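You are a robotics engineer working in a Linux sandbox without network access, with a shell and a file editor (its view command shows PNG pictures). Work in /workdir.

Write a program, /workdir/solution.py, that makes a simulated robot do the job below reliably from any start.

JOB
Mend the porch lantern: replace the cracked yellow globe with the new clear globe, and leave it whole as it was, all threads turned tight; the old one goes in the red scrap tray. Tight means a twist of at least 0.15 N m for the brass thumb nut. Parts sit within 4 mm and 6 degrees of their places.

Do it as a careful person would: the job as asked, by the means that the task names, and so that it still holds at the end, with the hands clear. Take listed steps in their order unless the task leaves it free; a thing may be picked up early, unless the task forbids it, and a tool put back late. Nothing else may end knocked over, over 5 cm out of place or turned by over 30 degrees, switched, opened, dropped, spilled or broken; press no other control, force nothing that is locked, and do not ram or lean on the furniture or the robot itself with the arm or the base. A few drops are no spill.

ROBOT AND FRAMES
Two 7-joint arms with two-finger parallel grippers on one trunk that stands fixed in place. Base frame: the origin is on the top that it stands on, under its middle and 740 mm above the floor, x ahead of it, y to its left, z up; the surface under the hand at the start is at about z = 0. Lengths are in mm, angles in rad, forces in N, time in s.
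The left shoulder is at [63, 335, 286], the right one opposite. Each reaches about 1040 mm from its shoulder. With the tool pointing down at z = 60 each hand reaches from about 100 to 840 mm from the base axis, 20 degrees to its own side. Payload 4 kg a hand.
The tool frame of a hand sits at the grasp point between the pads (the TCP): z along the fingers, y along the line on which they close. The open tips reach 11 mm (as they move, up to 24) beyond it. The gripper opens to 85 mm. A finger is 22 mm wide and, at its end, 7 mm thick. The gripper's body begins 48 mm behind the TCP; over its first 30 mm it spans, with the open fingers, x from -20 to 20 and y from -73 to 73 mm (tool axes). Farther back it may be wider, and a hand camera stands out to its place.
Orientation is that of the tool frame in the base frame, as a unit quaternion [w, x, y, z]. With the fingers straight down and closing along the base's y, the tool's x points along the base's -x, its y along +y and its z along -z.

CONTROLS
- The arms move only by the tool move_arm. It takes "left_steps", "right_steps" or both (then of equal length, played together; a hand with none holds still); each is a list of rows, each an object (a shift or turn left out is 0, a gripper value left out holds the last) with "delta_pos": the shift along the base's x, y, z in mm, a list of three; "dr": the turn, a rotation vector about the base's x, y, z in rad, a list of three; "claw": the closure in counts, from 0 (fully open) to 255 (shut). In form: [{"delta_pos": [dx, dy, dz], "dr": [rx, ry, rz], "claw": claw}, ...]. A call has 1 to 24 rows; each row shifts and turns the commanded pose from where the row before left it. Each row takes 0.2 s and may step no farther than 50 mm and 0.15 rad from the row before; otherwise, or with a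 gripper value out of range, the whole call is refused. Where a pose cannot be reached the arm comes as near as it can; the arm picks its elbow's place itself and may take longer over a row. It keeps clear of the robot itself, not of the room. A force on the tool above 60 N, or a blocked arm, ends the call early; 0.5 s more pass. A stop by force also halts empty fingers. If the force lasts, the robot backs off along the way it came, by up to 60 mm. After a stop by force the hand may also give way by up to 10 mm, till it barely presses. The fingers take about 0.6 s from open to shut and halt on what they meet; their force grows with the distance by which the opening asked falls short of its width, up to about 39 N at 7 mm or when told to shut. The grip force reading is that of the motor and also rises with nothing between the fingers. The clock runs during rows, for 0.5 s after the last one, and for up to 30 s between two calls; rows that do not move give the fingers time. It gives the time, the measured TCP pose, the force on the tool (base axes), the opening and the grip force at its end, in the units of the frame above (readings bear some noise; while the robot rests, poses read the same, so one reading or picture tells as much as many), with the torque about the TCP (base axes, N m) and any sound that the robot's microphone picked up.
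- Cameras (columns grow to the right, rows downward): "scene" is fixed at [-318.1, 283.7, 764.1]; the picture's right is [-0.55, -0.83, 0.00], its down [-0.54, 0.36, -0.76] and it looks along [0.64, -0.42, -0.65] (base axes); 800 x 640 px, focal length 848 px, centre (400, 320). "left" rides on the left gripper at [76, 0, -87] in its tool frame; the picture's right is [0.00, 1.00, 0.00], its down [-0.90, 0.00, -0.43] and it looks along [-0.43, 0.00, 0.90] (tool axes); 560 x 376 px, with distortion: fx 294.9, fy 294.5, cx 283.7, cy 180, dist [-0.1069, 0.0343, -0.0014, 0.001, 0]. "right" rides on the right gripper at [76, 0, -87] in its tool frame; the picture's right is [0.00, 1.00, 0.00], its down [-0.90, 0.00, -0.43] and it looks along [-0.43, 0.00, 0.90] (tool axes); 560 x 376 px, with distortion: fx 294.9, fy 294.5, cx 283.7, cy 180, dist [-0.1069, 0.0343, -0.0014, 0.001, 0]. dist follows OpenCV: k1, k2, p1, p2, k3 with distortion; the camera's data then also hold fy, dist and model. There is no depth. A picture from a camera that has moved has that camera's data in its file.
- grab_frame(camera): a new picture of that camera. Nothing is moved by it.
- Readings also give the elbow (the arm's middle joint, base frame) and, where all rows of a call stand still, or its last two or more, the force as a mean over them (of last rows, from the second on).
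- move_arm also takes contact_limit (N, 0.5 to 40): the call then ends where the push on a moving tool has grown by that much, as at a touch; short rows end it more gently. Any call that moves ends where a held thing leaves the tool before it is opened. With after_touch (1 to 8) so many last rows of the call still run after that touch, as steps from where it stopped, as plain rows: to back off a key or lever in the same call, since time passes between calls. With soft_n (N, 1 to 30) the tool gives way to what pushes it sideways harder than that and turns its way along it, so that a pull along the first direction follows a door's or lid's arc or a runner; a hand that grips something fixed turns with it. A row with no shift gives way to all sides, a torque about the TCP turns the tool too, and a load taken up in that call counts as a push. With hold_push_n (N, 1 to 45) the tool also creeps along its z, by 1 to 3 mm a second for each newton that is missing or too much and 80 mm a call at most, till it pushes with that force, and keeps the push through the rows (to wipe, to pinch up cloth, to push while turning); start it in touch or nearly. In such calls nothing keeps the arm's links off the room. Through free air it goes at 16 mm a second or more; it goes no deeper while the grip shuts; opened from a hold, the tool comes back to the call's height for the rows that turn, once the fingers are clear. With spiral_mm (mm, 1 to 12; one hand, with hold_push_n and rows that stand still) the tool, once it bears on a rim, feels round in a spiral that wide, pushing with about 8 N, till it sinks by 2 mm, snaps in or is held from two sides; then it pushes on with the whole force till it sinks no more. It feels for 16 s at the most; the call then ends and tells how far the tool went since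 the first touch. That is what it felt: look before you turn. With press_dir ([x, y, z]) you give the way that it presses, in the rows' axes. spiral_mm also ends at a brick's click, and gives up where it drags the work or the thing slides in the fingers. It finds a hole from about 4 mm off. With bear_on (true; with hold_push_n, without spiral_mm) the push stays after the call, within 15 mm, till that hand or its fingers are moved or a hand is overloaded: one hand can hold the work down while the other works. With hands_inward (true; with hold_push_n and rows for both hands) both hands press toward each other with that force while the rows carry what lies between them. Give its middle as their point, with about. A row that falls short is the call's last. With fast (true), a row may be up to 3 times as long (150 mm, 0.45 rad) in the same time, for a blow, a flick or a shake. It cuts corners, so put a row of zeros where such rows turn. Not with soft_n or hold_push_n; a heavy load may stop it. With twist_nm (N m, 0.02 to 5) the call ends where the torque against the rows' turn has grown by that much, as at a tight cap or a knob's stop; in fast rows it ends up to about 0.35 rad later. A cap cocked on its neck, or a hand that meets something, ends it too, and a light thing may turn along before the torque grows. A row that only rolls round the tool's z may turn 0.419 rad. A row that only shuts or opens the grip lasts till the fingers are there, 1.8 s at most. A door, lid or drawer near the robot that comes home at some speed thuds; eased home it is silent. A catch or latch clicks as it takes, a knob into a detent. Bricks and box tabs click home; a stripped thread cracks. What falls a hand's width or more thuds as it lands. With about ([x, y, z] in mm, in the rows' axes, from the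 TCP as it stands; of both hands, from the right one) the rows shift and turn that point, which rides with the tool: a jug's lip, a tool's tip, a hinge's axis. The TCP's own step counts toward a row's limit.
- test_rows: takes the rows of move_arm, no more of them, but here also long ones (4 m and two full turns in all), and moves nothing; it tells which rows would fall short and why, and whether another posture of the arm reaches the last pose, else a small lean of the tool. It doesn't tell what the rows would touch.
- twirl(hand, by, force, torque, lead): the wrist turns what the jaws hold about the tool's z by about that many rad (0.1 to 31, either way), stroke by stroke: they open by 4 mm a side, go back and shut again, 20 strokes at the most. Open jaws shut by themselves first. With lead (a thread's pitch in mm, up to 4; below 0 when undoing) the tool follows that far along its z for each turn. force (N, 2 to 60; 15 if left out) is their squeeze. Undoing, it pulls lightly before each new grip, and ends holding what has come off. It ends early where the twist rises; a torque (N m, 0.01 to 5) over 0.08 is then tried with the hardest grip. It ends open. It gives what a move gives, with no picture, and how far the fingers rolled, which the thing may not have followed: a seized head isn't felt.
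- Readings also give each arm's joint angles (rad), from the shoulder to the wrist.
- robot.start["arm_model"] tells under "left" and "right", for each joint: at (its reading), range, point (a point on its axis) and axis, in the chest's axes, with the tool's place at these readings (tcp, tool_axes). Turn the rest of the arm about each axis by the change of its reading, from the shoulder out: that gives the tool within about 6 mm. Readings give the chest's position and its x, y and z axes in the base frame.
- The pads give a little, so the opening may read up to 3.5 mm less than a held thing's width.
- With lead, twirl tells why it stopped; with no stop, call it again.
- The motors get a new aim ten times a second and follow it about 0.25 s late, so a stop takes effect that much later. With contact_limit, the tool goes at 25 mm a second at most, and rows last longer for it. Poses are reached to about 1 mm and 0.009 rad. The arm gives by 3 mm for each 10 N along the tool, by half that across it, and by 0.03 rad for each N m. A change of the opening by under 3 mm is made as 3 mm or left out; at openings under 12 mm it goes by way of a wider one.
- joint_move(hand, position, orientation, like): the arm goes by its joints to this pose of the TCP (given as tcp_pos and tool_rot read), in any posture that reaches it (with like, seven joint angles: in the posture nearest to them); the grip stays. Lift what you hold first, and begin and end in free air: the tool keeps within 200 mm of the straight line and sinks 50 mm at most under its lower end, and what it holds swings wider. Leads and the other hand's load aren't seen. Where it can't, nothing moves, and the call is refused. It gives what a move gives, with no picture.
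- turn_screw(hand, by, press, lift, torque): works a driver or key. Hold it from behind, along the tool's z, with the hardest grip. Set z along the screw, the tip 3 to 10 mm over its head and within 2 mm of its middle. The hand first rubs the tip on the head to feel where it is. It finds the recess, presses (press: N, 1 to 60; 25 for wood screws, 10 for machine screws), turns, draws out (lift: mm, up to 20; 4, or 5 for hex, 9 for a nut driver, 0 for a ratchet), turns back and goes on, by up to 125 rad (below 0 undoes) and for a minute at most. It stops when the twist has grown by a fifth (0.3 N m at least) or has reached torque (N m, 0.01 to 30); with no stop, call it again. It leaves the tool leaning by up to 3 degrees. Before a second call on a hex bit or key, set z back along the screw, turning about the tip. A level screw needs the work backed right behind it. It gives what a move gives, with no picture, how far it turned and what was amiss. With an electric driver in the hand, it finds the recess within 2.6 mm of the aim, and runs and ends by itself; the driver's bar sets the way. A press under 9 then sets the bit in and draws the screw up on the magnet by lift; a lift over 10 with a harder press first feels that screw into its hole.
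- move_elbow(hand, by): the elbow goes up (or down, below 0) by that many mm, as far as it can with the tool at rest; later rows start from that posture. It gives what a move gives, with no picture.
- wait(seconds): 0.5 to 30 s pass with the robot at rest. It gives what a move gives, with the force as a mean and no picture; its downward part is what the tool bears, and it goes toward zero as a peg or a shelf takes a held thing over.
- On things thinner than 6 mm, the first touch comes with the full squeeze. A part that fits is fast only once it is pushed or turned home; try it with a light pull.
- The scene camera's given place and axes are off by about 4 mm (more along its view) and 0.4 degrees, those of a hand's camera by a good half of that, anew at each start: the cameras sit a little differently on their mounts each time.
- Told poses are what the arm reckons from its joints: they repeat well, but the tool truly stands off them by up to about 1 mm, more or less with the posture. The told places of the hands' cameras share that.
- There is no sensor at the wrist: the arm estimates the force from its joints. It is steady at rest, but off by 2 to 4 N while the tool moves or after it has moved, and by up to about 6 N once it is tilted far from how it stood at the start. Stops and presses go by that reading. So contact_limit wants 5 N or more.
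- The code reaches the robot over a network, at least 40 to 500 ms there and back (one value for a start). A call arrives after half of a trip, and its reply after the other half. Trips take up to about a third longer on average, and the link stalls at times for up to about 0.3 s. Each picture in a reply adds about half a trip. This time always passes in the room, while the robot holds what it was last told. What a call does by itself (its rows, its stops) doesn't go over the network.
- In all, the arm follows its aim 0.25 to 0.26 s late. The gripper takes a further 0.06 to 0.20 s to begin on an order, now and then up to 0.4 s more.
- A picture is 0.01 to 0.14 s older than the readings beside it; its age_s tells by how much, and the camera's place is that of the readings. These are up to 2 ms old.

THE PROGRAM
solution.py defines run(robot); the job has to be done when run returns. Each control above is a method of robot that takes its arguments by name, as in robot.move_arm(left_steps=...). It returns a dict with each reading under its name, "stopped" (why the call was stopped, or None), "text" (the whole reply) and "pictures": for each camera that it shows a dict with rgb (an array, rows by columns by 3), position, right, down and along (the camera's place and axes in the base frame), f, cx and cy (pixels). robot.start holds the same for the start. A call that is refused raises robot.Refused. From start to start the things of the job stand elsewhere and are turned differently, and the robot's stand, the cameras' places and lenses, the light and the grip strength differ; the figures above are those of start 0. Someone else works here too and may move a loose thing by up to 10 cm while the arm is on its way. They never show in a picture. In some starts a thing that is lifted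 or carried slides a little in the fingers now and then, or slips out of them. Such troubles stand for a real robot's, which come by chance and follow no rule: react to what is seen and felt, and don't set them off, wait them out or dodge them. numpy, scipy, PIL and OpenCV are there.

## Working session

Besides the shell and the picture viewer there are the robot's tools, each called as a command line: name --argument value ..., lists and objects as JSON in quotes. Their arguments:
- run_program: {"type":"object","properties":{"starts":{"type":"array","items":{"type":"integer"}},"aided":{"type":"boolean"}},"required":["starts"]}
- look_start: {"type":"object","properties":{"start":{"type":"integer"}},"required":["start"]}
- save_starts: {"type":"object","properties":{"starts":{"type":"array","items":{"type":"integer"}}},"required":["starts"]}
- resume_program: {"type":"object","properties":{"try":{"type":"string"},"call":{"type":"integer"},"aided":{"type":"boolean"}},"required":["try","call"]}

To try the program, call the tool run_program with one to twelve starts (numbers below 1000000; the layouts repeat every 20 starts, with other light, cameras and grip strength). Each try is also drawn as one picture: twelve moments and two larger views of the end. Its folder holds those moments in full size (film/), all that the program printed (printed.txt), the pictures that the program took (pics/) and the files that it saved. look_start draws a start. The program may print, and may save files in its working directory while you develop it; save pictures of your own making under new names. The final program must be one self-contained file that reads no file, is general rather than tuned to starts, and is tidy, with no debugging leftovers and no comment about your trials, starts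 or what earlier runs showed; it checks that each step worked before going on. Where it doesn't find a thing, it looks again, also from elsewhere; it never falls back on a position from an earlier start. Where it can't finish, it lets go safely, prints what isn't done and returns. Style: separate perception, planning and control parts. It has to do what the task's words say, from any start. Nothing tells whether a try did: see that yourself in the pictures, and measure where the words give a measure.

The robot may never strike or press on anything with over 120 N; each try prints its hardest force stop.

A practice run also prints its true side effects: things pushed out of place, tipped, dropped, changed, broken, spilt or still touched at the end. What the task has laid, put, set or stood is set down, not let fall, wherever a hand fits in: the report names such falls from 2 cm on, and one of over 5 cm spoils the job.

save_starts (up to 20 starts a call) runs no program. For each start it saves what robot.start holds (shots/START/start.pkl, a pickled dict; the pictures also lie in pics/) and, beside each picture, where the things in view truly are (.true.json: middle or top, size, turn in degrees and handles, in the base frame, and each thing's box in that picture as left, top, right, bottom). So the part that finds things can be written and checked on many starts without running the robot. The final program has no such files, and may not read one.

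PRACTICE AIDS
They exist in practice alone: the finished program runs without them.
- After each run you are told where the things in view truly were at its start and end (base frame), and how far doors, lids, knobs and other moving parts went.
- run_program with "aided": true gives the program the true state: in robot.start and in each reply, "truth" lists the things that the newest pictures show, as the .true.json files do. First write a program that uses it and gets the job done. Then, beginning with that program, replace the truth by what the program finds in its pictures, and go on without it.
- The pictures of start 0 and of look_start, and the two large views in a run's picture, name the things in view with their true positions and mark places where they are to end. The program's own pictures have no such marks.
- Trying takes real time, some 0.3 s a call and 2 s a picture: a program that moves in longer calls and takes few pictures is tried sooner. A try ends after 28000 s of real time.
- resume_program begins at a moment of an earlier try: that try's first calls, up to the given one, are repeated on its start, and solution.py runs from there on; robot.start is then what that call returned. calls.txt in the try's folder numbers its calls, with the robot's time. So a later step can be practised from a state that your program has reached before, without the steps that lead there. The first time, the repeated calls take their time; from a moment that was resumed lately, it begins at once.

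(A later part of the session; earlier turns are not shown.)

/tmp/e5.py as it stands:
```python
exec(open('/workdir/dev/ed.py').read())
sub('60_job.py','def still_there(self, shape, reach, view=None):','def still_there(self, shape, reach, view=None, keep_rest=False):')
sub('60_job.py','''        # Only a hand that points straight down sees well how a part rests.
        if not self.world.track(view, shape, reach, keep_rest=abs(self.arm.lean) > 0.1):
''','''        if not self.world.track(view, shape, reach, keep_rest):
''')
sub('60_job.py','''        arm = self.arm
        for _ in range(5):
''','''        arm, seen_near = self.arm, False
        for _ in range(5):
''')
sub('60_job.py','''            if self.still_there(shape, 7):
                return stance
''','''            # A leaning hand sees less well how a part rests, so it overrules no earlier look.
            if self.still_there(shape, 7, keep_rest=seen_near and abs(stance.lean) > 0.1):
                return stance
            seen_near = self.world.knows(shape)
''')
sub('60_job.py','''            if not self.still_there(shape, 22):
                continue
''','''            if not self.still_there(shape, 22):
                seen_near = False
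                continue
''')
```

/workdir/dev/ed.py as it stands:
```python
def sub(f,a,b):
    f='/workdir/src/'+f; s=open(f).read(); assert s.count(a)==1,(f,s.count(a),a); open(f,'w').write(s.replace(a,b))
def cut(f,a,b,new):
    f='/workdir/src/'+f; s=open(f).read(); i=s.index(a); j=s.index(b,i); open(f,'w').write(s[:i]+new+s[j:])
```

```bash
cd /workdir && md5sum solution.py && cat src/*.py | md5sum && ls . dev && cat src/50_arm.py
```

```text
df3e25afc58c711a3ff725ef54c3a5f4  solution.py
df3e25afc58c711a3ff725ef54c3a5f4  -
.:
dev
pics
runs
shots
solution.py
src
src_v0
src_v1
src_v2
src_v3
src_v4
src_v5
src_v6
start0
viz

dev:
chk.py
ctx.sh
drops.py
ds.pkl
ds.py
e1.py
e2.py
e3.py
e4.py
e5.py
e6.py
ed.py
lib.py
lib2.py
log.py
mont.py
pp.py
prof.py
pv.py
refl.pkl
seg.sh
sl.sh
t1.py
t10.py
t11.py
t12.py
t13.py
t14.py
t15.py
t16.py
t17.py
t17b.py
t18.py
t19.py
t2.py
t20.py
t21.py
t22.py
t23.py
t24.py
t25.py
t26.py
t27.py
t28.py
t29.py
t3.py
t30.py
t31.py
t32.py
t33.py
t34.py
t35.py
t36.py
t37.py
t38.py
t39.py
t4.py
t40.py
t41.py
t5.py
t6.py
t7.py
t8.py
t9.py
x1.py
x2.py
x3.py
x4.py
x5.py
x6.py
x7.py
x8.py
x9.py
xl.py
xlib.py
xr.py
# ======================================================================================
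# Control
# ======================================================================================

class Link:
    """The robot with its newest readings."""

    def __init__(self, robot):
        self.robot = robot
        self.readings = robot.start

    def call(self, control, **arguments):
        try:
            reply = getattr(self.robot, control)(**arguments)
        except self.robot.Refused as refusal:
            raise Refusal(f"{control} was refused: {refusal}") from refusal
        if "left_tcp_pos" in reply:
            self.readings = reply
        return reply


class Arm:
    """One arm with its gripper and camera."""

    STICTION = np.array([0.8, 0.8, 0.3])    # how far the tool may stick off its aim
    GIVE = 0.35                             # mm for each newton along the tool
    COLUMN = 80.0                           # how far the robot keeps a hand from a shoulder's axis
    # The hand as balls in the tool's axes, each with its radius: fingers, knuckles, camera, wrist.
    BALLS = np.array([(0, -45, 0, 0), (0, 45, 0, 0), (0, -58, -60, 18), (0, 58, -60, 18),
                      (70, 0, -80, 18), (0, 0, -95, 48), (0, 0, -300, 48)], float)

    def __init__(self, link, hand, model):
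        self.link, self.hand = link, hand
        points = np.array(model["point"])
        self.shoulder = np.array([*points[0, :2], link.readings["chest position"][2]])
        self.upper_arm = np.linalg.norm(points[3] - points[1])
        self.forearm = np.linalg.norm(points[5] - points[3])
        self.wrist = np.linalg.norm(model["tcp"] - points[5])
        self.limits = np.array(model["range"]) + [0.07, -0.07]
        self.sense = -round(model["axis"][0][2])    # the arms are mirror images
        self.rest_place = self.shoulder + [220, math.copysign(140, self.shoulder[1]), 190]
        self.camera_offset, self.calibrated = np.zeros(3), False
        self.aim, self.aim_axes = self.tcp, self.axes

    def reading(self, name):
        return np.array(self.link.readings[f"{self.hand}_{name}"], float)

    @property
    def tcp(self):
        return self.reading("tcp_pos")

    @property
    def axes(self):
        return Rotation.from_quat(np.roll(self.reading("tool_rot"), -1)).as_matrix()

    @property
    def opening(self):
        return float(self.reading("opening"))

    @property
    def squeezes(self):
        return bool(self.reading("finger_force") > 5)

    @property
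    def heading(self):
        return math.atan2(self.aim_axes[0, 1], -self.aim_axes[1, 1])

    @property
    def lean(self):
        return math.asin(np.clip(self.aim_axes[2, 0], -1, 1))

    @property
    def roll(self):
        """The heading, counted from the bearing."""
        return wrap(self.heading - self.bearing(self.aim))

    def bearing(self, point):
        return math.atan2(point[1] - self.shoulder[1], point[0] - self.shoulder[0])

    def leeway(self, tcp, axes):
        """How much room the hand has left beside the upright first links of both arms."""
        centres = (tcp + self.BALLS[:, :3] @ axes.T)[:, :2]
        gaps = [np.linalg.norm(centres - self.shoulder[:2] * [1, side], axis=1) for side in (1, -1)]
        return float(np.min(gaps - self.BALLS[:, 3])) - self.COLUMN

    def on_way_to(self, goal, share):
        """A point on the arc round the shoulder along which the TCP would go to the goal."""
        ends = [(self.bearing(p), math.dist(p[:2], self.shoulder[:2]), p[2]) for p in (self.aim, goal)]
        bearing, out, height = np.array([1 - share, share]) @ ends
        return np.array([*self.shoulder[:2] + out * pointing(bearing)[:2, 0], height])

    def posture(self, tcp, axes):
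        """The joint angles with the elbow straight up, or None."""
        wrist = tcp - self.wrist * axes[:, 2]
        out, rise = math.dist(wrist[:2], self.shoulder[:2]), wrist[2] - self.shoulder[2]
        a, b = self.upper_arm, self.forearm
        cosine = (out * out + rise * rise - a * a - b * b) / (2 * a * b)
        if out < 200 or not -1 < cosine < math.cos(0.35) or self.leeway(tcp, axes) < 0:
            return None
        bearing, elbow = self.bearing(wrist), math.acos(cosine)
        shoulder = math.atan2(out, rise) - math.atan2(b * math.sin(elbow), a + b * cosine)
        hand = turn([0, -shoulder - elbow, 0]) @ turn(-bearing * UP) @ axes
        twist = wrap(2 * math.atan2(hand[1, 2], hand[0, 2])) / 2
        hand = turn(-twist * UP) @ hand
        bend, roll = math.atan2(hand[0, 2], hand[2, 2]), math.atan2(-hand[1, 0], -hand[1, 1])
        angles = [-self.sense * bearing, shoulder, 0, elbow, self.sense * twist, bend, self.sense * roll]
        return angles if ((self.limits[:, 0] < angles) & (angles < self.limits[:, 1])).all() else None

    def look(self):
        picture = self.link.call("grab_frame", camera=self.hand)["pictures"][self.hand]
        return View(picture, self.camera_offset, [Fingers(self.tcp, self.axes, self.opening)])

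    def holds(self, grip):
        """Whether the fingers press on something as wide as the part; the pads give by a millimetre."""
        return self.squeezes and abs(self.opening + 1 - grip.width) < grip.slack

    def play(self, rows, **options):
        """Play rows and keep track of the commanded pose. Tells whether they were stopped."""
        for first in range(0, len(rows), 24):
            part = rows[first:first + 24]
            reply = self.link.call("move_arm", **{f"{self.hand}_steps": part}, **options)
            for row in part:
                self.aim = self.aim + row.get("delta_pos", 0)
                self.aim_axes = turn(row.get("dr", [0, 0, 0])) @ self.aim_axes
            self.aim = np.clip(self.aim, self.tcp - self.STICTION, self.tcp + self.STICTION)
            lag = Rotation.from_matrix(self.axes @ self.aim_axes.T).as_rotvec()
            if np.linalg.norm(lag) > 0.03:
                self.aim_axes = turn(lag * UP if math.hypot(*lag[:2]) < 0.03 else lag) @ self.aim_axes
            if reply["stopped"]:
                return True
        self.aim[2] -= self.GIVE * options.get("hold_push_n", 0)
        return False

    def rows_to(self, tcp, axes=None, stride=45.0):
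        shift = np.asarray(tcp, float) - self.aim
        spin = np.zeros(3) if axes is None else Rotation.from_matrix(axes @ self.aim_axes.T).as_rotvec()
        count = max(1, math.ceil(np.linalg.norm(shift) / stride), math.ceil(np.linalg.norm(spin) / 0.14))
        return [{"delta_pos": (shift / count).tolist(), "dr": (spin / count).tolist()}] * count

    def rows_round(self, angle, stride=0.41):
        """Rows that roll the tool, counterclockwise as seen from behind it."""
        count = max(1, math.ceil(abs(angle) / stride))
        return [{"dr": (-self.aim_axes[:, 2] * angle / count).tolist()}] * count

    @staticmethod
    def claw(opening):
        return {"claw": int(np.clip(round((85.2 - opening) / 0.334), 0, 255))}

    def set_opening(self, opening):
        self.play([self.claw(opening)])

    def can_reach(self, tcp, axes):
        """Whether the straight way there is clear of the robot itself."""
        reply = self.link.call("test_rows", **{f"{self.hand}_steps": self.rows_to(tcp, axes, 100)})
        return "would fall short" not in reply["text"]

    def move(self, tcp, axes=None, stride=45.0, opening=None):
        """Go straight there through free air."""
        claw = {} if opening is None else self.claw(opening)
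        for _ in range(2):
            if self.play([{**row, **claw} for row in self.rows_to(tcp, axes, stride)]):
                raise Trouble(f"the {self.hand} hand was stopped ({self.link.readings['stopped']})")
            if math.dist(self.tcp, tcp) < 3:
                return
        raise OutOfReach(f"the {self.hand} hand did not get to {np.round(tcp)}")

    def rise(self, height, stride=45.0):
        if self.tcp[2] < height - 2:
            self.move(np.array([*self.aim[:2], height]), stride=stride)

    def climb(self):
        """Go up to the height for travel; where the way up is barred, toward the table's middle."""
        if self.tcp[2] > TRAVEL_HEIGHT - 10:
            return
        inward = unit(np.array([330, self.shoulder[1] / 2, self.aim[2]]) - self.aim)
        choices = [overhead(self, self.aim + step * inward, self.heading, self.lean)
                   for step in (0, 50, 120)]
        self.move(*next((pose for pose in choices if self.can_reach(*pose)), choices[0]))

    def centre(self, xy, tolerance=0.45):
        """Take out the sideways error that friction in the joints leaves."""
        for _ in range(3):
            miss = np.append(xy - self.tcp[:2], 0)
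            if np.linalg.norm(miss) < tolerance:
                break
            self.play([{"delta_pos": (miss * (0.55 if np.linalg.norm(miss) < 1.5 else 0.8)).tolist()}])

    def lower(self, height):
        """Go down till the height is reached or the tool touches. Tells whether it touched."""
        return self.play(self.rows_to([*self.aim[:2], height], stride=10), contact_limit=6.0)

    def feel_for_hole(self):
        self.play([{"delta_pos": [0, 0, 0]}] * 2, hold_push_n=8.0, spiral_mm=3.5, press_dir=[0, 0, -1])

    def screw(self, angle, push, torque=None, stride=0.41):
        """Turn what the fingers hold while pressing on it. Tells how far it went and if it stopped."""
        before = self.heading
        options = {"twist_nm": torque} if torque else {}
        stopped = self.play(self.rows_round(angle, stride), hold_push_n=push, **options)
        turned = angle / 2 + wrap(self.heading - before - angle / 2)
        return abs(turned), stopped

    def jump(self, tcp, axes):
        """Go there by the joints, into the posture with the elbow up."""
        like = self.posture(tcp, axes)
        if like is None:
            raise OutOfReach(f"the {self.hand} hand cannot reach {np.round(tcp)}")
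        orientation = np.roll(Rotation.from_matrix(axes).as_quat(), 1).tolist()
        for share in (0, 1 / 3, 1 / 2, 1):
            try:
                reply = self.link.call("joint_move", hand=self.hand, position=[float(v) for v in tcp],
                                       orientation=orientation, like=[float(v) for v in like])
                break
            except Refusal:
                self.ease_toward(tcp, axes, share)
        else:
            return
        self.aim, self.aim_axes = np.array(tcp, float), axes
        if reply["stopped"] or math.dist(self.tcp, tcp) > 7:
            self.aim, self.aim_axes = self.tcp, self.axes
            raise Trouble(f"the {self.hand} hand was stopped ({reply['stopped']})")

    def ease_toward(self, tcp, axes, share):
        """Where the joints find no way: raise the elbow and go a share of the way by rows."""
        with contextlib.suppress(Refusal):
            self.link.call("move_elbow", hand=self.hand, by=300)
        point = self.on_way_to(tcp, share)
        goal_roll = wrap(math.atan2(axes[0, 1], -axes[1, 1]) - self.bearing(tcp))
        ends = [(self.roll, self.lean), (goal_roll, math.asin(axes[2, 0]))]
        roll, lean = np.array([1 - share, share]) @ ends
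        self.move(point, pointing(self.bearing(point) + roll, lean))

    def rest(self):
        """Go out of the way, with the camera looking over the table."""
        if math.dist(self.tcp, self.rest_place) > 10:
            self.jump(self.rest_place, pointing(math.copysign(1.25, self.shoulder[1])))

    def make_way(self):
        """Hold the hand high up, so that the other one can work below it."""
        aloft = self.shoulder + [510, math.copysign(110, self.shoulder[1]), 500]
        if math.dist(self.tcp, aloft) > 10:
            self.jump(aloft, pointing(self.bearing(aloft), 1.4))
```

```bash
cd /workdir && cat src/60_job.py
```

```text
class Job:
    """The steps of the job, each with its checks."""

    STROKE = 5.4            # one turn of the wrist, centred on the arm's bearing
    PUSH = 12.0             # presses the lantern on the table so that it does not turn along
    TORQUE = 0.3            # twice what counts as tight
    # The foot's height from which a part has to be exactly over the rod, and how high over its
    # seat it may seem to stop when it is home.
    THREADING = {NEW_GLOBE: (88, 4.5), REFLECTOR: (178, 4.5), HOOD: (166, 4.5), NUT: (186, 7.7)}

    def __init__(self, robot):
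        self.link = Link(robot)
        self.arms = [Arm(self.link, hand, robot.start["arm_model"][hand]) for hand in ("left", "right")]
        self.world = World(np.array([(0, 0), *(arm.shoulder[:2] for arm in self.arms)]))
        self.arm = None         # the arm at work
        self.hold = None
        self.fitted = set()     # the parts that have been put back and checked
        self.regrips = 0        # how often the nut has been taken anew
        self.misses = 0         # how often in a row the fingers have missed
        self.shunned = None     # an arm that did not get to the part at hand

    # ---- Getting about ----

    def held(self):
        return [self.hold.placed(self.arm.tcp, self.arm.axes)] if self.hold else []

    def use(self, arm):
        if arm is not self.arm:
            self.rest()
            self.arm = arm

    def rest(self):
        if self.arm and math.dist(self.arm.tcp, self.arm.rest_place) > 10:
            self.arm.climb()
            self.arm.rest()

    def travel(self, point, heading, lean=0.0):
        """Go to above a point, high enough to pass over everything on the way."""
        arm = self.arm
        goal, axes = overhead(arm, point, heading, lean)
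        for other in self.arms:
            nearness = min(math.dist(other.rest_place[:2], (goal - back * axes[:, 2])[:2])
                           for back in (0, arm.wrist))
            if other is not arm and nearness < 240:
                other.make_way()
        arm.climb()
        if math.dist(goal, arm.aim) > 40 or np.abs(axes - arm.aim_axes).max() > 0.1:
            arm.jump(goal, axes)

    def go_over(self, stances):
        """Travel to above the first of the stances that the arm can go down into."""
        tried = []
        for stance in stances:
            turns = [abs(wrap(s.heading - stance.heading)) for s in tried if s.lean == stance.lean]
            if len(tried) < 6 and min(turns, default=math.pi) > 0.4:
                tried.append(stance)
                with contextlib.suppress(OutOfReach):
                    self.travel(stance.tcp, stance.heading, stance.lean)
                    if self.arm.can_reach(stance.tcp, stance.axes):
                        return stance
        raise OutOfReach(f"the {self.arm.hand} hand has no room there")

    # ---- Finding things ----

    def overview(self):
        """Views of the whole table, from both hands at rest and from the scene camera."""
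        self.rest()
        for arm in self.arms:
            arm.rest()
        scene = self.link.call("grab_frame", camera="scene")["pictures"]["scene"]
        return [View(scene)] + [arm.look() for arm in self.arms]

    def outlooks(self):
        """Ever new sets of views: the overview first, then from above one place after another."""
        yield self.overview()
        for y in (-150, 150, -400, 400):
            if not self.hold:
                self.use(min(self.arms, key=lambda arm: abs(arm.shoulder[1] - y)))
            views = []
            for roll in (-0.8, 0.8):
                self.travel(np.array([330, y, 0]), self.arm.bearing((330, y)) + roll)
                views.append(self.arm.look())
            yield views

    def find(self, *shapes):
        """Make sure that the places of these things are known."""
        outlooks = self.outlooks()
        while missing := [shape for shape in shapes if not self.world.knows(shape)]:
            views = next(outlooks, None)
            if views is None:
                raise Missing(f"the {missing[0].name} is nowhere to be seen")
            for shape in missing:
                if not self.world.knows(shape):
                    self.world.discover(views, shape)

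    def survey(self):
        views = self.overview()
        for view in views + [View(self.link.robot.start["pictures"][arm.hand]) for arm in self.arms]:
            self.world.room.add(view)
        for shape in (BASE, TRAY, NEW_GLOBE):
            self.world.discover(views, shape)
        self.find(BASE, TRAY, NEW_GLOBE)

    def still_there(self, shape, reach, view=None, keep_rest=False):
        """Look at a thing anew. Tells whether it is within reach of where it was, and rests alike."""
        before, view = self.world.body(shape), view or self.arm.look()
        for body in self.held():
            view.blot_out(body)
        if not self.world.track(view, shape, reach, keep_rest):
            return False
        now = self.world.body(shape)
        alike = before.axis @ now.axis
        return (math.dist(before.middle, now.middle) < 1.5 * reach
                and (abs(alike) if shape.hollow else alike) > 0.95)

    def approach(self, shape, plan, opening=None):
        """Come over a thing, looking twice on the way down, since it may have been moved.

        The plan gives the stances for the work there, from where the thing is thought to be.
        """
        arm, seen_near = self.arm, False
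        for _ in range(5):
            self.find(shape)
            self.use(arm)
            place = self.world.body(shape).middle
            heading = next((s.heading for s in plan() if not s.lean), arm.bearing(place))
            self.travel(place, heading)
            if not self.still_there(shape, 22):
                seen_near = False
                continue
            stance = self.go_over(plan())
            hover = LANTERN_HOVER if self.world.group(shape)[0] is BASE else stance.tcp[2] + 65
            hover += 55 * (shape is TRAY)
            arm.move(np.array([*stance.tcp[:2], hover]), stance.axes, opening=opening)
            # A leaning hand sees less well how a part rests, so it overrules no earlier look.
            if self.still_there(shape, 7, keep_rest=seen_near and abs(stance.lean) > 0.1):
                return stance
            seen_near = self.world.knows(shape)
        raise Trouble(f"the {shape.name} does not stay where it is seen")

    def over_lantern(self, roll):
        """The stance just above the rod, with the wrist at this roll."""
        place = self.world.body(BASE).foot + LANTERN_HOVER * UP
        return [Stance(place, self.arm.bearing(place) + roll)]

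    def calibrate(self):
        """Find how the hand's camera sits, from two opposite looks at the lantern."""
        arm, world, sightings = self.arm, self.world, []
        self.approach(BASE, lambda: self.over_lantern(math.pi - self.STROKE / 2), 60)
        group = world.group(BASE)
        for second in (False, True):
            if second:
                arm.jump(arm.aim, pointing(arm.heading - math.pi))
            view = arm.look()
            found, rating = fit(view, [world.body(shape) for shape in group],
                                shifts(*np.diag([11, 11, 7])), world.bodies(group))
            if rating < World.SURE:
                raise Trouble("the lantern is not clear in the picture")
            sightings.append((found[0].foot, view.axes))
        xy, offset = camera_error(sightings)
        if np.linalg.norm(offset) > 10:
            raise Trouble("two looks at the lantern do not agree")
        world.put(standing(BASE, xy))
        arm.camera_offset, arm.calibrated = offset, True

    # ---- Taking and putting ----

    def shut(self, part, grip, rows=()):
        self.arm.play([*rows, self.arm.claw(grip.squeeze)])
        self.misses = 0 if self.arm.holds(grip) else self.misses + 1
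        if self.misses:
            raise Trouble(f"the fingers did not close on the {part.name}")

    def reach_for(self, part, roll=None):
        """Bring the open fingers down round a part and close them; on the rod, at this roll.

        Tells how much higher than thought the part is.
        """
        arm, world = self.arm, self.world

        def plan():
            if roll is not None:
                return self.over_lantern(roll)
            return grasps(world, arm, part, self.STROKE / 2 if part is NUT else 0.0)

        stance = self.approach(part, plan, grip_for(world.body(part)).opening)
        body = world.body(part)
        if body.quarters == 1:
            # Go by the axis as it is now seen; the pads then turn it along the hand's heading.
            stance.heading += np.clip(wrap(2 * (body.yaw - stance.heading)) / 2, -0.15, 0.15)
            world.put(resting(part, body.middle, 1, stance.heading))
        stance, grip = grasp(body, stance.heading, stance.lean), grip_for(body)
        top = max(body.middle[2] * 2 - body.bottom, BASE.height * (part in world.mounted))
        arm.move(np.array([*stance.tcp[:2], top + 32]), stance.axes, opening=grip.opening)
        higher = 0.0
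        if arm.lower(stance.tcp[2]) and (early := arm.tcp[2] - stance.tcp[2]) > 2.5:
            # A part with a brim may have fallen on something; it is taken where the tips meet it.
            if part not in world.fallen & {HOOD, REFLECTOR} or early > 28:
                world.bumps.append((stance.tcp, stance.heading))
                raise Trouble(f"the fingers met something beside the {part.name}")
            arm.rise(arm.tcp[2] + 6)
            higher = early + 6
        arm.centre(stance.tcp[:2], 0.8)
        self.shut(part, grip)
        return higher

    def take_hold(self, part, higher=0.0):
        body = self.world.body(part).shifted(higher * UP)
        self.hold = Hold(body, grip_for(body), self.arm.tcp, self.arm.axes)
        self.world.remove(part)

    def pick(self, part):
        on_lantern = part in self.world.mounted
        if part is NUT and on_lantern:
            self.unscrew()
        else:
            self.take_hold(part, self.reach_for(part))
        self.arm.rise(self.hold.grip.height + (OVER_ROD if on_lantern else 30), stride=12)
        self.check_hold()

    def check_hold(self):
        if not self.arm.holds(self.hold.grip):
            raise Trouble(f"the {self.hold.shape.name} has left the fingers")

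    def look_at_hold(self):
        """Look how the part sits in the fingers. Gives the view and whether the part has slid."""
        self.check_hold()
        view = self.arm.look()
        return view, self.hold.follow(view, self.arm.tcp, self.arm.axes)

    def let_go(self, hover):
        grip, self.hold = self.hold.grip, None
        self.arm.set_opening(grip.opening)
        self.arm.rise(self.arm.tcp[2] + 12, stride=6)
        self.arm.rise(hover)

    def set_down(self, point):
        """From above it, rest the held part on this point and see that it stays there."""
        arm, part = self.arm, self.hold.shape
        self.look_at_hold()
        lean, quarters = nearest_upright(self.hold)
        tcp, axes = self.hold.tool_pose(point, arm.heading, lean)
        arm.move(tcp + (45 if point[2] else 25) * UP, axes)
        for _ in range(2):
            touched = arm.lower(tcp[2] - 14)
            self.check_hold()
            if arm.tcp[2] < tcp[2] + 2.5:
                break
        if not touched or arm.tcp[2] > tcp[2] + 14:
            raise Trouble(f"the {part.name} did not meet the surface where it should")
        self.world.put(resting(part, point, quarters, arm.heading))
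        self.let_go(tcp[2] + 65)
        if abs(lean) > ASLANT:
            self.world.fallen.add(part)
        elif not self.world.track(arm.look(), part, 12):
            raise Trouble(f"the {part.name} is not seen where it was put")

    def park(self):
        """Set the held part down on a free place, as near to upright as can be."""
        for spot, stances in parkings(self.world, self.arm, self.hold):
            try:
                self.go_over(stance for stance in stances if stance.cost < stances[0].cost + 5)
            except OutOfReach:
                continue
            return self.set_down(spot)
        raise Trouble("there is no free place on the table")

    def scrap(self):
        def floor():
            return self.world.body(TRAY).foot + TRAY_FLOOR * UP

        self.approach(TRAY, lambda: placings(self.world, self.arm, self.hold, floor(), TRAY))
        self.set_down(floor())

    def aim_at_rod(self, heading):
        """Hover with the held part over the rod, and see how both stand."""
        arm, part = self.arm, self.hold.shape
        aside = pointing(heading)[:, 0] * (-40 if part is HOOD else 0)
        for _ in range(4):
            arm.move(*self.hold.tool_pose(self.world.body(BASE).foot + OVER_ROD * UP + aside, heading))
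            view, slid = self.look_at_hold()
            if slid and part is NUT and self.regrips < 2:
                self.regrips += 1
                raise Trouble("the nut has slid in the fingers")
            if self.still_there(BASE, 7, view):
                arm.move(*self.hold.tool_pose(self.world.body(BASE).foot + (OVER_ROD - 6) * UP, heading))
                return
            if not self.world.knows(BASE):
                break
        raise Trouble("the lantern is not where it was")

    def mount(self):
        """Slide the held part down over the rod till it is home."""
        arm, world, part = self.arm, self.world, self.hold.shape
        narrow, play = self.THREADING[part]
        self.find(BASE)
        if part is NUT:
            stances = self.over_lantern(self.STROKE / 2)
        else:
            stances = placings(world, arm, self.hold, world.body(BASE).foot + SEAT[part] * UP, BASE)
        heading = self.go_over(stances).heading
        for _ in range(2 if part is NUT else 3):
            self.aim_at_rod(heading)
            tcp, _ = self.hold.tool_pose(world.body(BASE).foot + SEAT[part] * UP, heading)
            if not arm.lower(tcp[2] - SEAT[part] + narrow):
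                arm.centre(tcp[:2])
            touched = arm.lower(tcp[2] - 5)
            for _ in range(2):
                self.check_hold()
                if touched and arm.tcp[2] > tcp[2] + play:
                    arm.feel_for_hole()
            self.check_hold()
            if touched and arm.tcp[2] < tcp[2] + play:
                break
            arm.rise(tcp[2] - SEAT[part] + OVER_ROD, stride=12)
        else:
            raise Trouble(f"the {part.name} does not go over the rod")
        if part is NUT:
            self.hold = None
            world.mount(NUT, THREAD_START - SEAT[NUT])
            return self.screw_on()
        world.mount(part)
        self.let_go(LANTERN_HOVER)
        self.check_fitted(part)

    def check_fitted(self, part):
        view = self.arm.look()
        if not (self.still_there(BASE, 7, view) and self.world.shows(view, part)):
            raise Trouble(f"the {part.name} is not seen on its seat")
        self.fitted.add(part)

    # ---- The thread ----

    def regrip_nut(self, roll):
        """Open a little, roll the wrist back to this angle from the bearing and take the nut anew."""
        arm, grip = self.arm, GRIPS[NUT]
        tcp = self.world.body(NUT).foot + grip.height * UP
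        rows = arm.rows_to(tcp + 1.5 * UP) + arm.rows_round(roll - arm.roll)
        if arm.play([arm.claw(grip.width + 10), *rows]):
            raise Trouble("the hand met something beside the nut")
        self.shut(NUT, grip, arm.rows_to(tcp))

    def turn_nut(self, angle, torque=None, stride=0.41):
        turned, stopped = self.arm.screw(angle, self.PUSH, torque, stride)
        rise = self.world.rise + math.copysign(turned, angle) / math.tau * THREAD_PITCH
        self.world.rise = float(np.clip(rise, 0, THREAD_START - SEAT[NUT]))
        return turned, stopped

    def unscrew(self):
        """Turn the nut off its thread and end holding it."""
        self.reach_for(NUT, -self.STROKE / 2)
        to_go = (THREAD_START - SEAT[NUT] - self.world.rise) / THREAD_PITCH * math.tau
        if to_go < 1 and self.nut_comes_off():
            return
        for _ in range(14):
            to_go -= self.turn_nut(self.STROKE)[0]
            if to_go < -3.5 and self.nut_comes_off():
                return
            self.regrip_nut(-self.STROKE / 2)
        raise Trouble("the nut does not come off")

    def nut_comes_off(self):
        """Lift the nut a little and see whether the lantern stays behind."""
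        arm, hood = self.arm, self.world.body(HOOD)
        low, rise = arm.tcp[2], self.world.rise
        self.take_hold(NUT)
        arm.rise(low + 9, stride=4)
        self.check_hold()
        spans = shifts([4, 0, 0], [0, 4, 0], [0, 0, 6])
        (seen,), _ = fit(arm.look(), [hood.shifted(4 * UP)], spans, self.held())
        if seen.foot[2] < hood.foot[2] + 4:
            return True
        arm.lower(low)
        self.hold = None
        self.world.mount(NUT, rise)
        return False

    def screw_on(self):
        """Run the nut, held on the rod, down its thread and turn it tight."""
        for _ in range(16):
            stopped = self.turn_nut(-self.STROKE, self.TORQUE)[1]
            if stopped and all(self.nut_resists(roll) for roll in (1.0, -0.4)):
                if self.world.rise < 2:
                    break
                # It binds too early, so it sits askew: back it off and begin anew.
                self.regrip_nut(-self.STROKE / 2)
                self.turn_nut(self.STROKE)
            self.regrip_nut(self.STROKE / 2)
        else:
            raise Trouble("the nut does not come tight")
        self.world.rise = 0.0
        self.arm.set_opening(GRIPS[NUT].opening)
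        self.arm.rise(LANTERN_HOVER, stride=15)
        self.check_fitted(NUT)

    def nut_resists(self, roll):
        """Whether the nut takes the full torque once more, slowly and in a fresh grip at this roll."""
        self.regrip_nut(roll)
        return self.turn_nut(-0.6, self.TORQUE, stride=0.04)[1]

    # ---- The order of things ----

    def is_done(self, part, goal):
        if goal is BASE:
            return part in self.fitted
        return part in self.world.loose and self.world.in_tray(part) == (goal is TRAY)

    def work_point(self, part, goal):
        """About where the TCP has to go to bring a part to the tray or to the lantern."""
        height = GRIPS[part].height + (0 if goal is TRAY else SEAT[part])
        return self.world.body(goal or BASE).foot + height * UP

    def handiest_arm(self, part, goal):
        body = self.world.body(part)

        def cost(arm):
            stances = grasps(self.world, arm, part, 0.0)
            if not stances:
                return math.inf
            taking = min(strain(arm, body.middle + 20 * UP), 500) + 10 * stances[0].cost
            bringing = strain(arm, self.work_point(part, goal))
            return max(taking, bringing) + 120 * (arm is not self.arm) + 1000 * (arm is self.shunned)

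        costs = [cost(arm) for arm in self.arms]
        if math.isinf(min(costs)):
            self.world.rule_out(self.world.group(part)[0])
            raise Trouble(f"no hand gets at the {part.name}")
        return self.arms[np.argmin(costs)]

    def attempt(self, part, goal):
        """One try at bringing a part to the lantern, to the tray or, with no goal, aside."""
        self.find(BASE, goal or BASE, BASE if self.hold else part)
        if not self.hold:
            if self.is_done(part, goal):
                return None
            self.use(self.handiest_arm(part, goal))
            if not self.arm.calibrated:
                self.calibrate()
            if part is NUT and goal is BASE and part in self.world.mounted:
                self.reach_for(NUT, self.STROKE / 2)
                return self.screw_on()
            self.pick(part)
        # A part that is held aslant, or by an arm that falls short of the goal, is parked first.
        aslant = abs(self.hold.lean) > (0.1 if part is NUT else ASLANT)
        if goal is None or aslant or strain(self.arm, self.work_point(part, goal)) >= 1000:
            return self.park()
        return self.mount() if goal is BASE else self.scrap()

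    def recover(self, part):
        """Get the hand free after a step has failed, and see what has become of the part."""
        arm, world = self.arm or self.arms[0], self.world
        self.use(arm)
        world.fallen.add(part)
        if self.hold and arm.holds(self.hold.grip):
            arm.rise(OVER_ROD + self.hold.grip.height, stride=12)
            self.park()
            return
        lost, self.hold = self.hold, None
        at_rod = world.knows(BASE) and math.dist(arm.tcp[:2], world.body(BASE).foot[:2]) < 60
        arm.set_opening(max(arm.opening + 14 * arm.squeezes, GRIPS[part].opening))
        arm.rise(min(arm.tcp[2] + 40, CLEAR_HEIGHT), stride=12)
        arm.climb()
        if self.misses > 1:
            self.misses = 0
            world.rule_out(part)
            return
        if at_rod and part in world.mounted and part is not NUT:
            world.remove(part)
        if world.knows(BASE) and not world.knows(part) and (at_rod or not lost):
            self.travel(world.body(BASE).foot, arm.bearing(world.body(BASE).foot))
            arm.move(world.body(BASE).foot + (LANTERN_HOVER + 15) * UP)
            world.discover_on_rod(arm.look(), part)

    def bring(self, part, goal):
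        self.misses, self.shunned, patience = 0, None, 12
        while patience > 0:
            patience -= 1
            try:
                self.attempt(part, goal)
            except Trouble as trouble:
                print(f"Trying again: {trouble}.")
                if isinstance(trouble, Missing):
                    patience -= 3
                if isinstance(trouble, OutOfReach) and not self.hold:
                    self.misses, self.shunned = self.misses + 1, self.arm
                try:
                    self.recover(part)
                except Trouble as further:
                    print(f"Also, {further}.")
            if self.is_done(part, goal):
                return
        raise Trouble(f"the {part.name} could not be brought to its place")

    def stand_down(self):
        """Set down whatever is still held and take the hands away."""
        steps = [lambda: self.hold and self.recover(self.hold.shape), self.rest]
        for step in steps + [arm.rest for arm in self.arms]:
            try:
                step()
            except Trouble as trouble:
                print(f"While standing down, {trouble}.")


STEPS = [
    ("undo the thumb nut", NUT, None),
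    ("take off the hood", HOOD, None),
    ("take off the reflector", REFLECTOR, None),
    ("put the cracked globe in the scrap tray", OLD_GLOBE, TRAY),
    ("put on the clear globe", NEW_GLOBE, BASE),
    ("put the reflector back", REFLECTOR, BASE),
    ("put the hood back", HOOD, BASE),
    ("screw the thumb nut tight", NUT, BASE),
]


def run(robot):
    job, steps = Job(robot), list(STEPS)
    try:
        job.survey()
        while steps:
            job.bring(*steps[0][1:])
            steps.pop(0)
        print("The lantern is mended.")
    except Trouble as trouble:
        print(f"Stopped: {trouble}. Not done: {'; '.join(step[0] for step in steps)}.")
    finally:
        job.stand_down()
```

```bash
cd /workdir && cat dev/x9.py; cat dev/e5.py; cat dev/log.py
```

```text
# take the nut off, put it back with the program's own steps, then measure the twist that undoes it
def sweep(j,tag,step,n):
    A=j.arm; h0=math.atan2(A.axes[1,0],A.axes[0,0]); out=[]
    for i in range(n+1):
        rows=([{'dr':[0,0,step]}] if i else [])+[{'delta_pos':[0,0,0]}]*3
        A.play(rows)
        out.append('%.2f:%.2f'%(wrap(math.atan2(A.axes[1,0],A.axes[0,0])-h0),A.reading('torque')[2]))
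    print(tag,'grip %.0f N'%A.reading('finger_force'),' '.join(out))
def run(robot):
    j=Job(robot)
    try:
        j.survey(); j.bring(NUT,None); j.bring(NUT,BASE)
        j.reach_for(NUT,0.0); A=j.arm
        A.play([{'delta_pos':[0,0,-2.5]}])
        sweep(j,'undo',0.025,24)
        A.screw(2.0,8.0); j.regrip_nut(0.0); A.play([{'delta_pos':[0,0,-2.5]}])
        sweep(j,'loose',0.025,10)
        A.set_opening(46); A.rise(LANTERN_HOVER)
    except Exception: _print(_tb.format_exc()[-600:])
    j.stand_down()
def run(robot):
    link=Link(robot); M=robot.start['arm_model']
    L,A=Arm(link,'left',M['left']),Arm(link,'right',M['right'])
    for t in robot.start['truth']: TR[t['name']]=t
    c=np.array(TR['brass thumb nut']['centre'][:2],float); c0=c.copy()
    mode={293:'push',374:'joint',260:'soft',332:'preload',268:'parts',328:'parts2'}[int(c[0])]; LOG(mode)
    L.jump([280,460,480],L.bearing([280,460]))
    az=A.bearing(c); E3=np.eye(3); full=[OLD_GLOBE,REFLECTOR,HOOD]
    est=[]
    for h in (az+0.8,az+0.8-math.pi):
        A.jump([*c,250],h); v=A.look(); b,r=fit(v,stack(c,full),shifts(8*E3[0],8*E3[1],6*E3[2])); est.append((b[0].foot,v.axes)); LOG('cal',b[0].foot,r)
    Am=np.vstack([np.hstack([E3[:,:2],-ax]) for _,ax in est]); sol=np.linalg.lstsq(Am,np.concatenate([f for f,_ in est]),rcond=None)[0]
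    c=sol[:2]; A.camera_offset=sol[2:]; LOG('calibrated',sol,c0)
    def where(parts,c):
        v=A.look(); b,r=fit(v,stack(c,parts),shifts(6*E3[0],6*E3[1])); LOG('seen',b[0].foot.round(1),round(r,2)); return b[0].foot[:2]
    A.move([*c,215],opening=42); A.settle(np.array([*c,198.]))
    op=A.claw(36); sh=A.claw(0)
    total=0
    while total<43:
        if mode=='joint':
            if total==0: A.jump([*c,198],az-2.85)
            z=198+total/6.283
            A.play([sh]); A.move([*c,z-2.5]); A.jump([*c,z-2.5+0.5],az+2.85); total+=5.7; A.look()
            if total>=43: break
            A.move([*c,z+0.9]); A.play([op]); A.jump([*c,z+0.9],az-2.85)
            continue
        S=5.4
        if mode=='preload':
            A.play([sh,{'delta_pos':[0,0,-3]}]+A.rows_round(S,0.86)+[{'delta_pos':[0,0,3]}])
        else:
            A.play([sh]); A.play(A.rows_round(S),**({'hold_push_n':7,'soft_n':3} if mode=='soft' else {'hold_push_n':10}))
        total+=S; A.look()
        if total>=43: break
        A.play([op]+A.rows_round(-S,198+total/6.283-A.aim[2]))
    A.move([*A.aim[:2],225],stride=10); A.look()
    def held(shape,foot,sp):
        v=A.look(); b=Body(shape,A.tcp+A.axes@foot,-A.axes[:,2]); X,Y,Z=A.axes.T
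        bb,r=fit(v,[b],shifts(4*X,2*Y)); f=A.axes.T@(bb[0].foot-A.tcp); LOG('held',shape.name,f.round(2),round(r,2)); return f
    def probe(shape,foot,c,top,seat,offs):
        for o in offs:
            o=np.array(o,float); t=np.array([*(c+o),top+3])-A.axes@foot
            A.move(t+[0,0,5]); A.settle(t); hit=A.lower(seat+foot[2]-3)
            LOG('PROBE',shape.name,o,'foot',(A.tcp+A.axes@foot).round(1),hit); A.look()
            A.move(t+[0,0,5],stride=15)
    def tolevel(h=None): A.jump([*A.aim[:2],max(A.aim[2],250)],az if h is None else h)
    def park(xy,foot,o):
        A.jump([*xy,250],A.bearing(xy)); A.move([*xy,foot[2]+10]); A.lower(foot[2]-6); A.set_opening(o); A.move([*xy,250])
    if mode.startswith('parts'):
        tolevel(); park([400,-330],np.array([0,0,26.]),50)
        offs=[(0,0),(1.5,0),(0,1.5),(-2.5,0),(0,-3.5)] if mode=='parts' else [(0,0),(-1,-1),(2,0),(0,3),(4,0)]
        for shape,parts,dz,w,top,xy in [(HOOD,full,35,44,182-22,[300,-420]),(REFLECTOR,full[:2],33,26,182-6,[420,-430]),(OLD_GLOBE,full[:1],73,56,82,None)]:
            A.jump([*c,260],az); c=where(parts,c); A.move([*c,SEAT[shape]+dz+20],opening=w+20); A.settle(np.array([*c,SEAT[shape]+dz])); A.set_opening(0 if w<50 else 52)
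            foot=A.axes.T@(np.array([*c,SEAT[shape]])-A.tcp)
            A.move([*c,top+dz+25],stride=12); foot=held(shape,foot,None)
            if shape is HOOD: top=182
            probe(shape,foot,c,top if shape is not HOOD else 166,SEAT[shape],offs)
            if xy:
                A.move([*A.aim[:2],260]); 
                L.link.call('grab_frame',camera='scene')
                park(xy,foot,w+20)
        return
    tolevel(az+2.3); foot=held(NUT,np.array([0,0,25.]),None); c=where(full,c)
    probe(NUT,foot,c,182,173,{'push':[(3,0),(0,-2),(0,0)],'joint':[(-4,0),(0,1.5),(0,0)],'soft':[(0,2.5),(0,0)],'preload':[(-1.5,0),(0,0)]}[mode])
    A.settle(np.array([*c,184])-A.axes@foot); A.lower(190)
    tw={'push':0.3,'joint':0.2,'soft':0.4,'preload':0.25}[mode]
    for k in range(10):
        if k: A.play([sh])
        h0=A.heading
        st=A.play(A.rows_round(-5.4),hold_push_n=12,twist_nm=tw); A.look()
        if st: LOG('STOPPED after',wrap(A.heading-h0)); link.call('wait',seconds=1)
        A.play([op]); 
        if st: link.call('wait',seconds=1); A.look(); break
        A.play(A.rows_round(5.4,max(198,205-(k+1)*0.86)-A.aim[2]))
    A.jump([*A.aim[:2],198],az+2)
    for tw in (0.3,0.45,0.7,1.0,1.5):
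        A.play([sh]); st=A.play([{'dr':[0,0,-0.05]}]*12,hold_push_n=25,twist_nm=tw); A.look(); link.call('wait',seconds=0.5); A.play([op]); A.look(); A.move([*A.aim[:2],198])
    link.call('twirl',hand='right',by=1,torque=0.3,lead=1.0); A.look()
import pickle as _pk, time as _tm, traceback as _tb
_t0=_tm.time(); TR={}; _n=[0,0]; _f=open('log.txt','w')
def LOG(*a): print(*a,file=_f,flush=True)
_SH={'lantern base':'base','lantern reflector':'refl','brass thumb nut':'nut','lantern hood':'hood','clear globe':'new','cracked yellow globe':'old','red scrap tray':'tray'}
_last={}
def tr():
    out=[]
    for n,t in TR.items():
        if 'centre' in t and 'leaflet' not in n:
            s='%s%s/%d/%d'%(_SH.get(n,n),str([int(v) for v in t['centre']]).replace(' ',''),t['yaw'],t['tilt'])
            if _last.get(n)!=s: out.append(s); _last[n]=s
    return ' '.join(out)
def _v(x,n=1): return str(np.round(np.asarray(x,float),n).tolist()).replace(' ','')
_call=Link.call
def _logged(self,control,**a):
    _n[1]+=1
    try: r=_call(self,control,**a)
    except Trouble as e: LOG('#%d'%_n[1],e,{k:_v(v,2) for k,v in a.items() if k in('position','like')}); raise
    for t in r.get('truth') or []: TR[t['name']]=t
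    if control=='grab_frame':
        c=a['camera']; p=dict(r['pictures'][c]); p['truth']=r.get('truth'); s=self.readings
        if c!='scene':
            p.update(tcp=np.array(s[c+'_tcp_pos']),R=Rotation.from_quat(np.roll(s[c+'_tool_rot'],-1)).as_matrix(),opening=s[c+'_opening'])
            p['offset']=[x.camera_offset for x in _J[0].arms if x.hand==c][0]
        _pk.dump(p,open('p%03d.pkl'%_n[1],'wb')); LOG('#%d P%s'%(_n[1],c[0]),tr())
    elif control=='test_rows':
        if 'would fall short' in r['text']: LOG('#%d test'%_n[1],r['text'][:200])
    else:
        h=a.get('hand') or ('left' if 'left_steps' in a else 'right')
        R=Rotation.from_quat(np.roll(r[h+'_tool_rot'],-1)).as_matrix()
        ex=[l[:230] for l in r['text'].split('\n') if l and not l.startswith(('time_s','left_','right_','chest')) and 'joints allow' not in l]
        ex=[l.replace('the force on the tool changed by as much as was asked','TOUCH').replace('the torque grew by the amount asked','TWIST').split('; the commanded')[0].replace('stopped in row ','r').replace(' (left hand):','').replace(' (right hand):','') for l in ex]
        o=' '.join('%s=%s'%(k[:2],v) for k,v in a.items() if k not in('left_steps','right_steps','hand','position','orientation','like','press_dir'))
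        t=math.degrees(math.hypot(*R[:2,2]))
        LOG('#%d %.0fs %s%s'%(_n[1],r['time_s'],h[0],control[0]),_v(r[h+'_tcp_pos']),'h%.2f'%math.atan2(R[1,0],R[0,0])+(' t%.0f'%t if t>1 else ''),'F'+_v(r[h+'_force'],0).replace('.0',''),'T%.2f'%r[h+'_torque'][2],'o%.1f/%d'%(r[h+'_opening'],round(r[h+'_finger_force'])),'q%.1f,%.1f e%d'%(r[h+'_joint angles'][2],r[h+'_joint angles'][6],r[h+'_elbow'][2]),o,'; '.join(ex))
    return r
Link.call=_logged
_J=[]
def _wrap(cls,name,show):
    f=getattr(cls,name)
    def g(self,*a,**k):
        r=f(self,*a,**k); show(self,r,*a); return r
    setattr(cls,name,g)
_wrap(Job,'__init__',lambda s,r,*a:_J.append(s))
_wrap(Job,'calibrate',lambda s,r:LOG('  CAL',_v(s.world.body(BASE).foot),_v(s.arm.camera_offset)))
_wrap(Job,'bring',lambda s,r,p,g:LOG('== DONE',p.name,g and g.name,'real %d'%(_tm.time()-_t0)))
_wrap(Hold,'__init__',lambda s,r,*a:LOG('  HOLD',_v(s.part.foot),'lean %.2f'%s.lean))
_wrap(Hold,'follow',lambda s,r,*a:LOG('  FOLLOW',r,_v(s.part.foot),'tilt %.0f'%math.degrees(math.asin(s.part.axis[0])),_fits[-2:]))
_fits=[]
_fit=fit
def fit(*a,**k):
    r=_fit(*a,**k); _fits.append(round(r[1],2)); return r
_sight=sight; _depth=[0]
def sight(view,bodies,reach,others=(),fallen=False):
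    r=_sight(view,bodies,reach,others,fallen); b=r[0][0]
    if not _depth[0]: LOG('  see',b.shape.name,_v(b.middle if b.quarters else b.foot),'%.2f'%r[1],'Q%d y%.2f'%(b.quarters,math.atan2(b.axis[1],b.axis[0])) if b.quarters else '')
    return r
_search=search
def search(views,bodies,reach,others=(),fallen=False):
    _depth[0]+=1; r=_search(views,bodies,reach,others,fallen); _depth[0]-=1
    LOG('  search',bodies[0].shape.name,[(_v(b[0].middle[:2],0),b[0].quarters,round(s,2)) for b,s in r[:3]]); return r
_wrap(World,"discover_on_rod",lambda s,r,v,p:LOG("  ONROD",p.name,p in s.mounted,round(s.rise,1),_fits[-1]))
_wrap(Job,'go_over',lambda s,r,st:LOG('  STANCE',_v(r.tcp),'h%.2f l%.2f c%.1f'%(r.heading,r.lean,r.cost)))
_print=print
def print(*a,**k):
    _print(*a,**k)
    if 'file' not in k: LOG('!!',*a)
```

```bash
cd /workdir && ls runs | head -80; ls runs/* | head -60; grep -l "tw=1.5" -r runs --include=log.txt | head; grep -l "twist" -r runs --include=*.txt | head -20
```

```text
002_start0
003_start0
004_start0
004_start2
004_start8
005_start0
005_start14
005_start2
006_start0
006_start10
006_start12
006_start2
006_start6
006_start8
007_start20
007_start21
007_start22
007_start23
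007_start24
007_start25
007_start26
007_start27
007_start28
007_start29
007_start30
007_start31
008_start32
008_start33
008_start34
008_start35
008_start36
008_start37
008_start38
008_start39
009_start12
009_start40
009_start41
009_start43
009_start44
009_start47
009_start54
009_start6
010_start1
010_start16
010_start3
010_start5
010_start7
010_start9
011_start0
011_start1
011_start10
011_start13
011_start15
011_start18
011_start2
011_start3
011_start4
011_start5
011_start6
011_start8
012_start0
012_start1
012_start12
012_start15
012_start17
012_start19
012_start40
012_start44
012_start47
012_start54
012_start6
012_start8
013_start61
013_start62
013_start63
013_start64
013_start67
013_start69
013_start70
013_start73
runs/002_start0:
after.pkl
calls.txt
film.png
printed.txt
s1.pkl
s2.pkl
solution.py
top199.pkl
top230.pkl
top300.pkl

runs/003_start0:
calls.txt
film.png
lift.pkl
printed.txt
s.pkl
solution.py
tw0.pkl
tw1.pkl
tw2.pkl

runs/004_start0:
base200.pkl
base280.pkl
calls.txt
cap230.pkl
cap280.pkl
cap_grip.pkl
cap_held.pkl
cap_held2.pkl
cap_put120.pkl
cap_put50.pkl
end.pkl
film.png
hood230.pkl
hood280.pkl
hood_grip.pkl
hood_held.pkl
hood_held2.pkl
hood_put120.pkl
hood_put50.pkl
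nut_held.pkl
nut_held2.pkl
nut_put120.pkl
nut_put50.pkl
old230.pkl
old280.pkl
old_grip.pkl
old_held.pkl
old_held2.pkl
old_put120.pkl
old_put50.pkl
printed.txt
side0.pkl
side1.pkl
side10.pkl
side1b.pkl
side2.pkl
runs/006_start2/log.txt
runs/006_start0/log.txt
runs/006_start0/printed.txt
runs/006_start8/log.txt
runs/006_start8/printed.txt
runs/006_start6/log.txt
runs/006_start6/printed.txt
```

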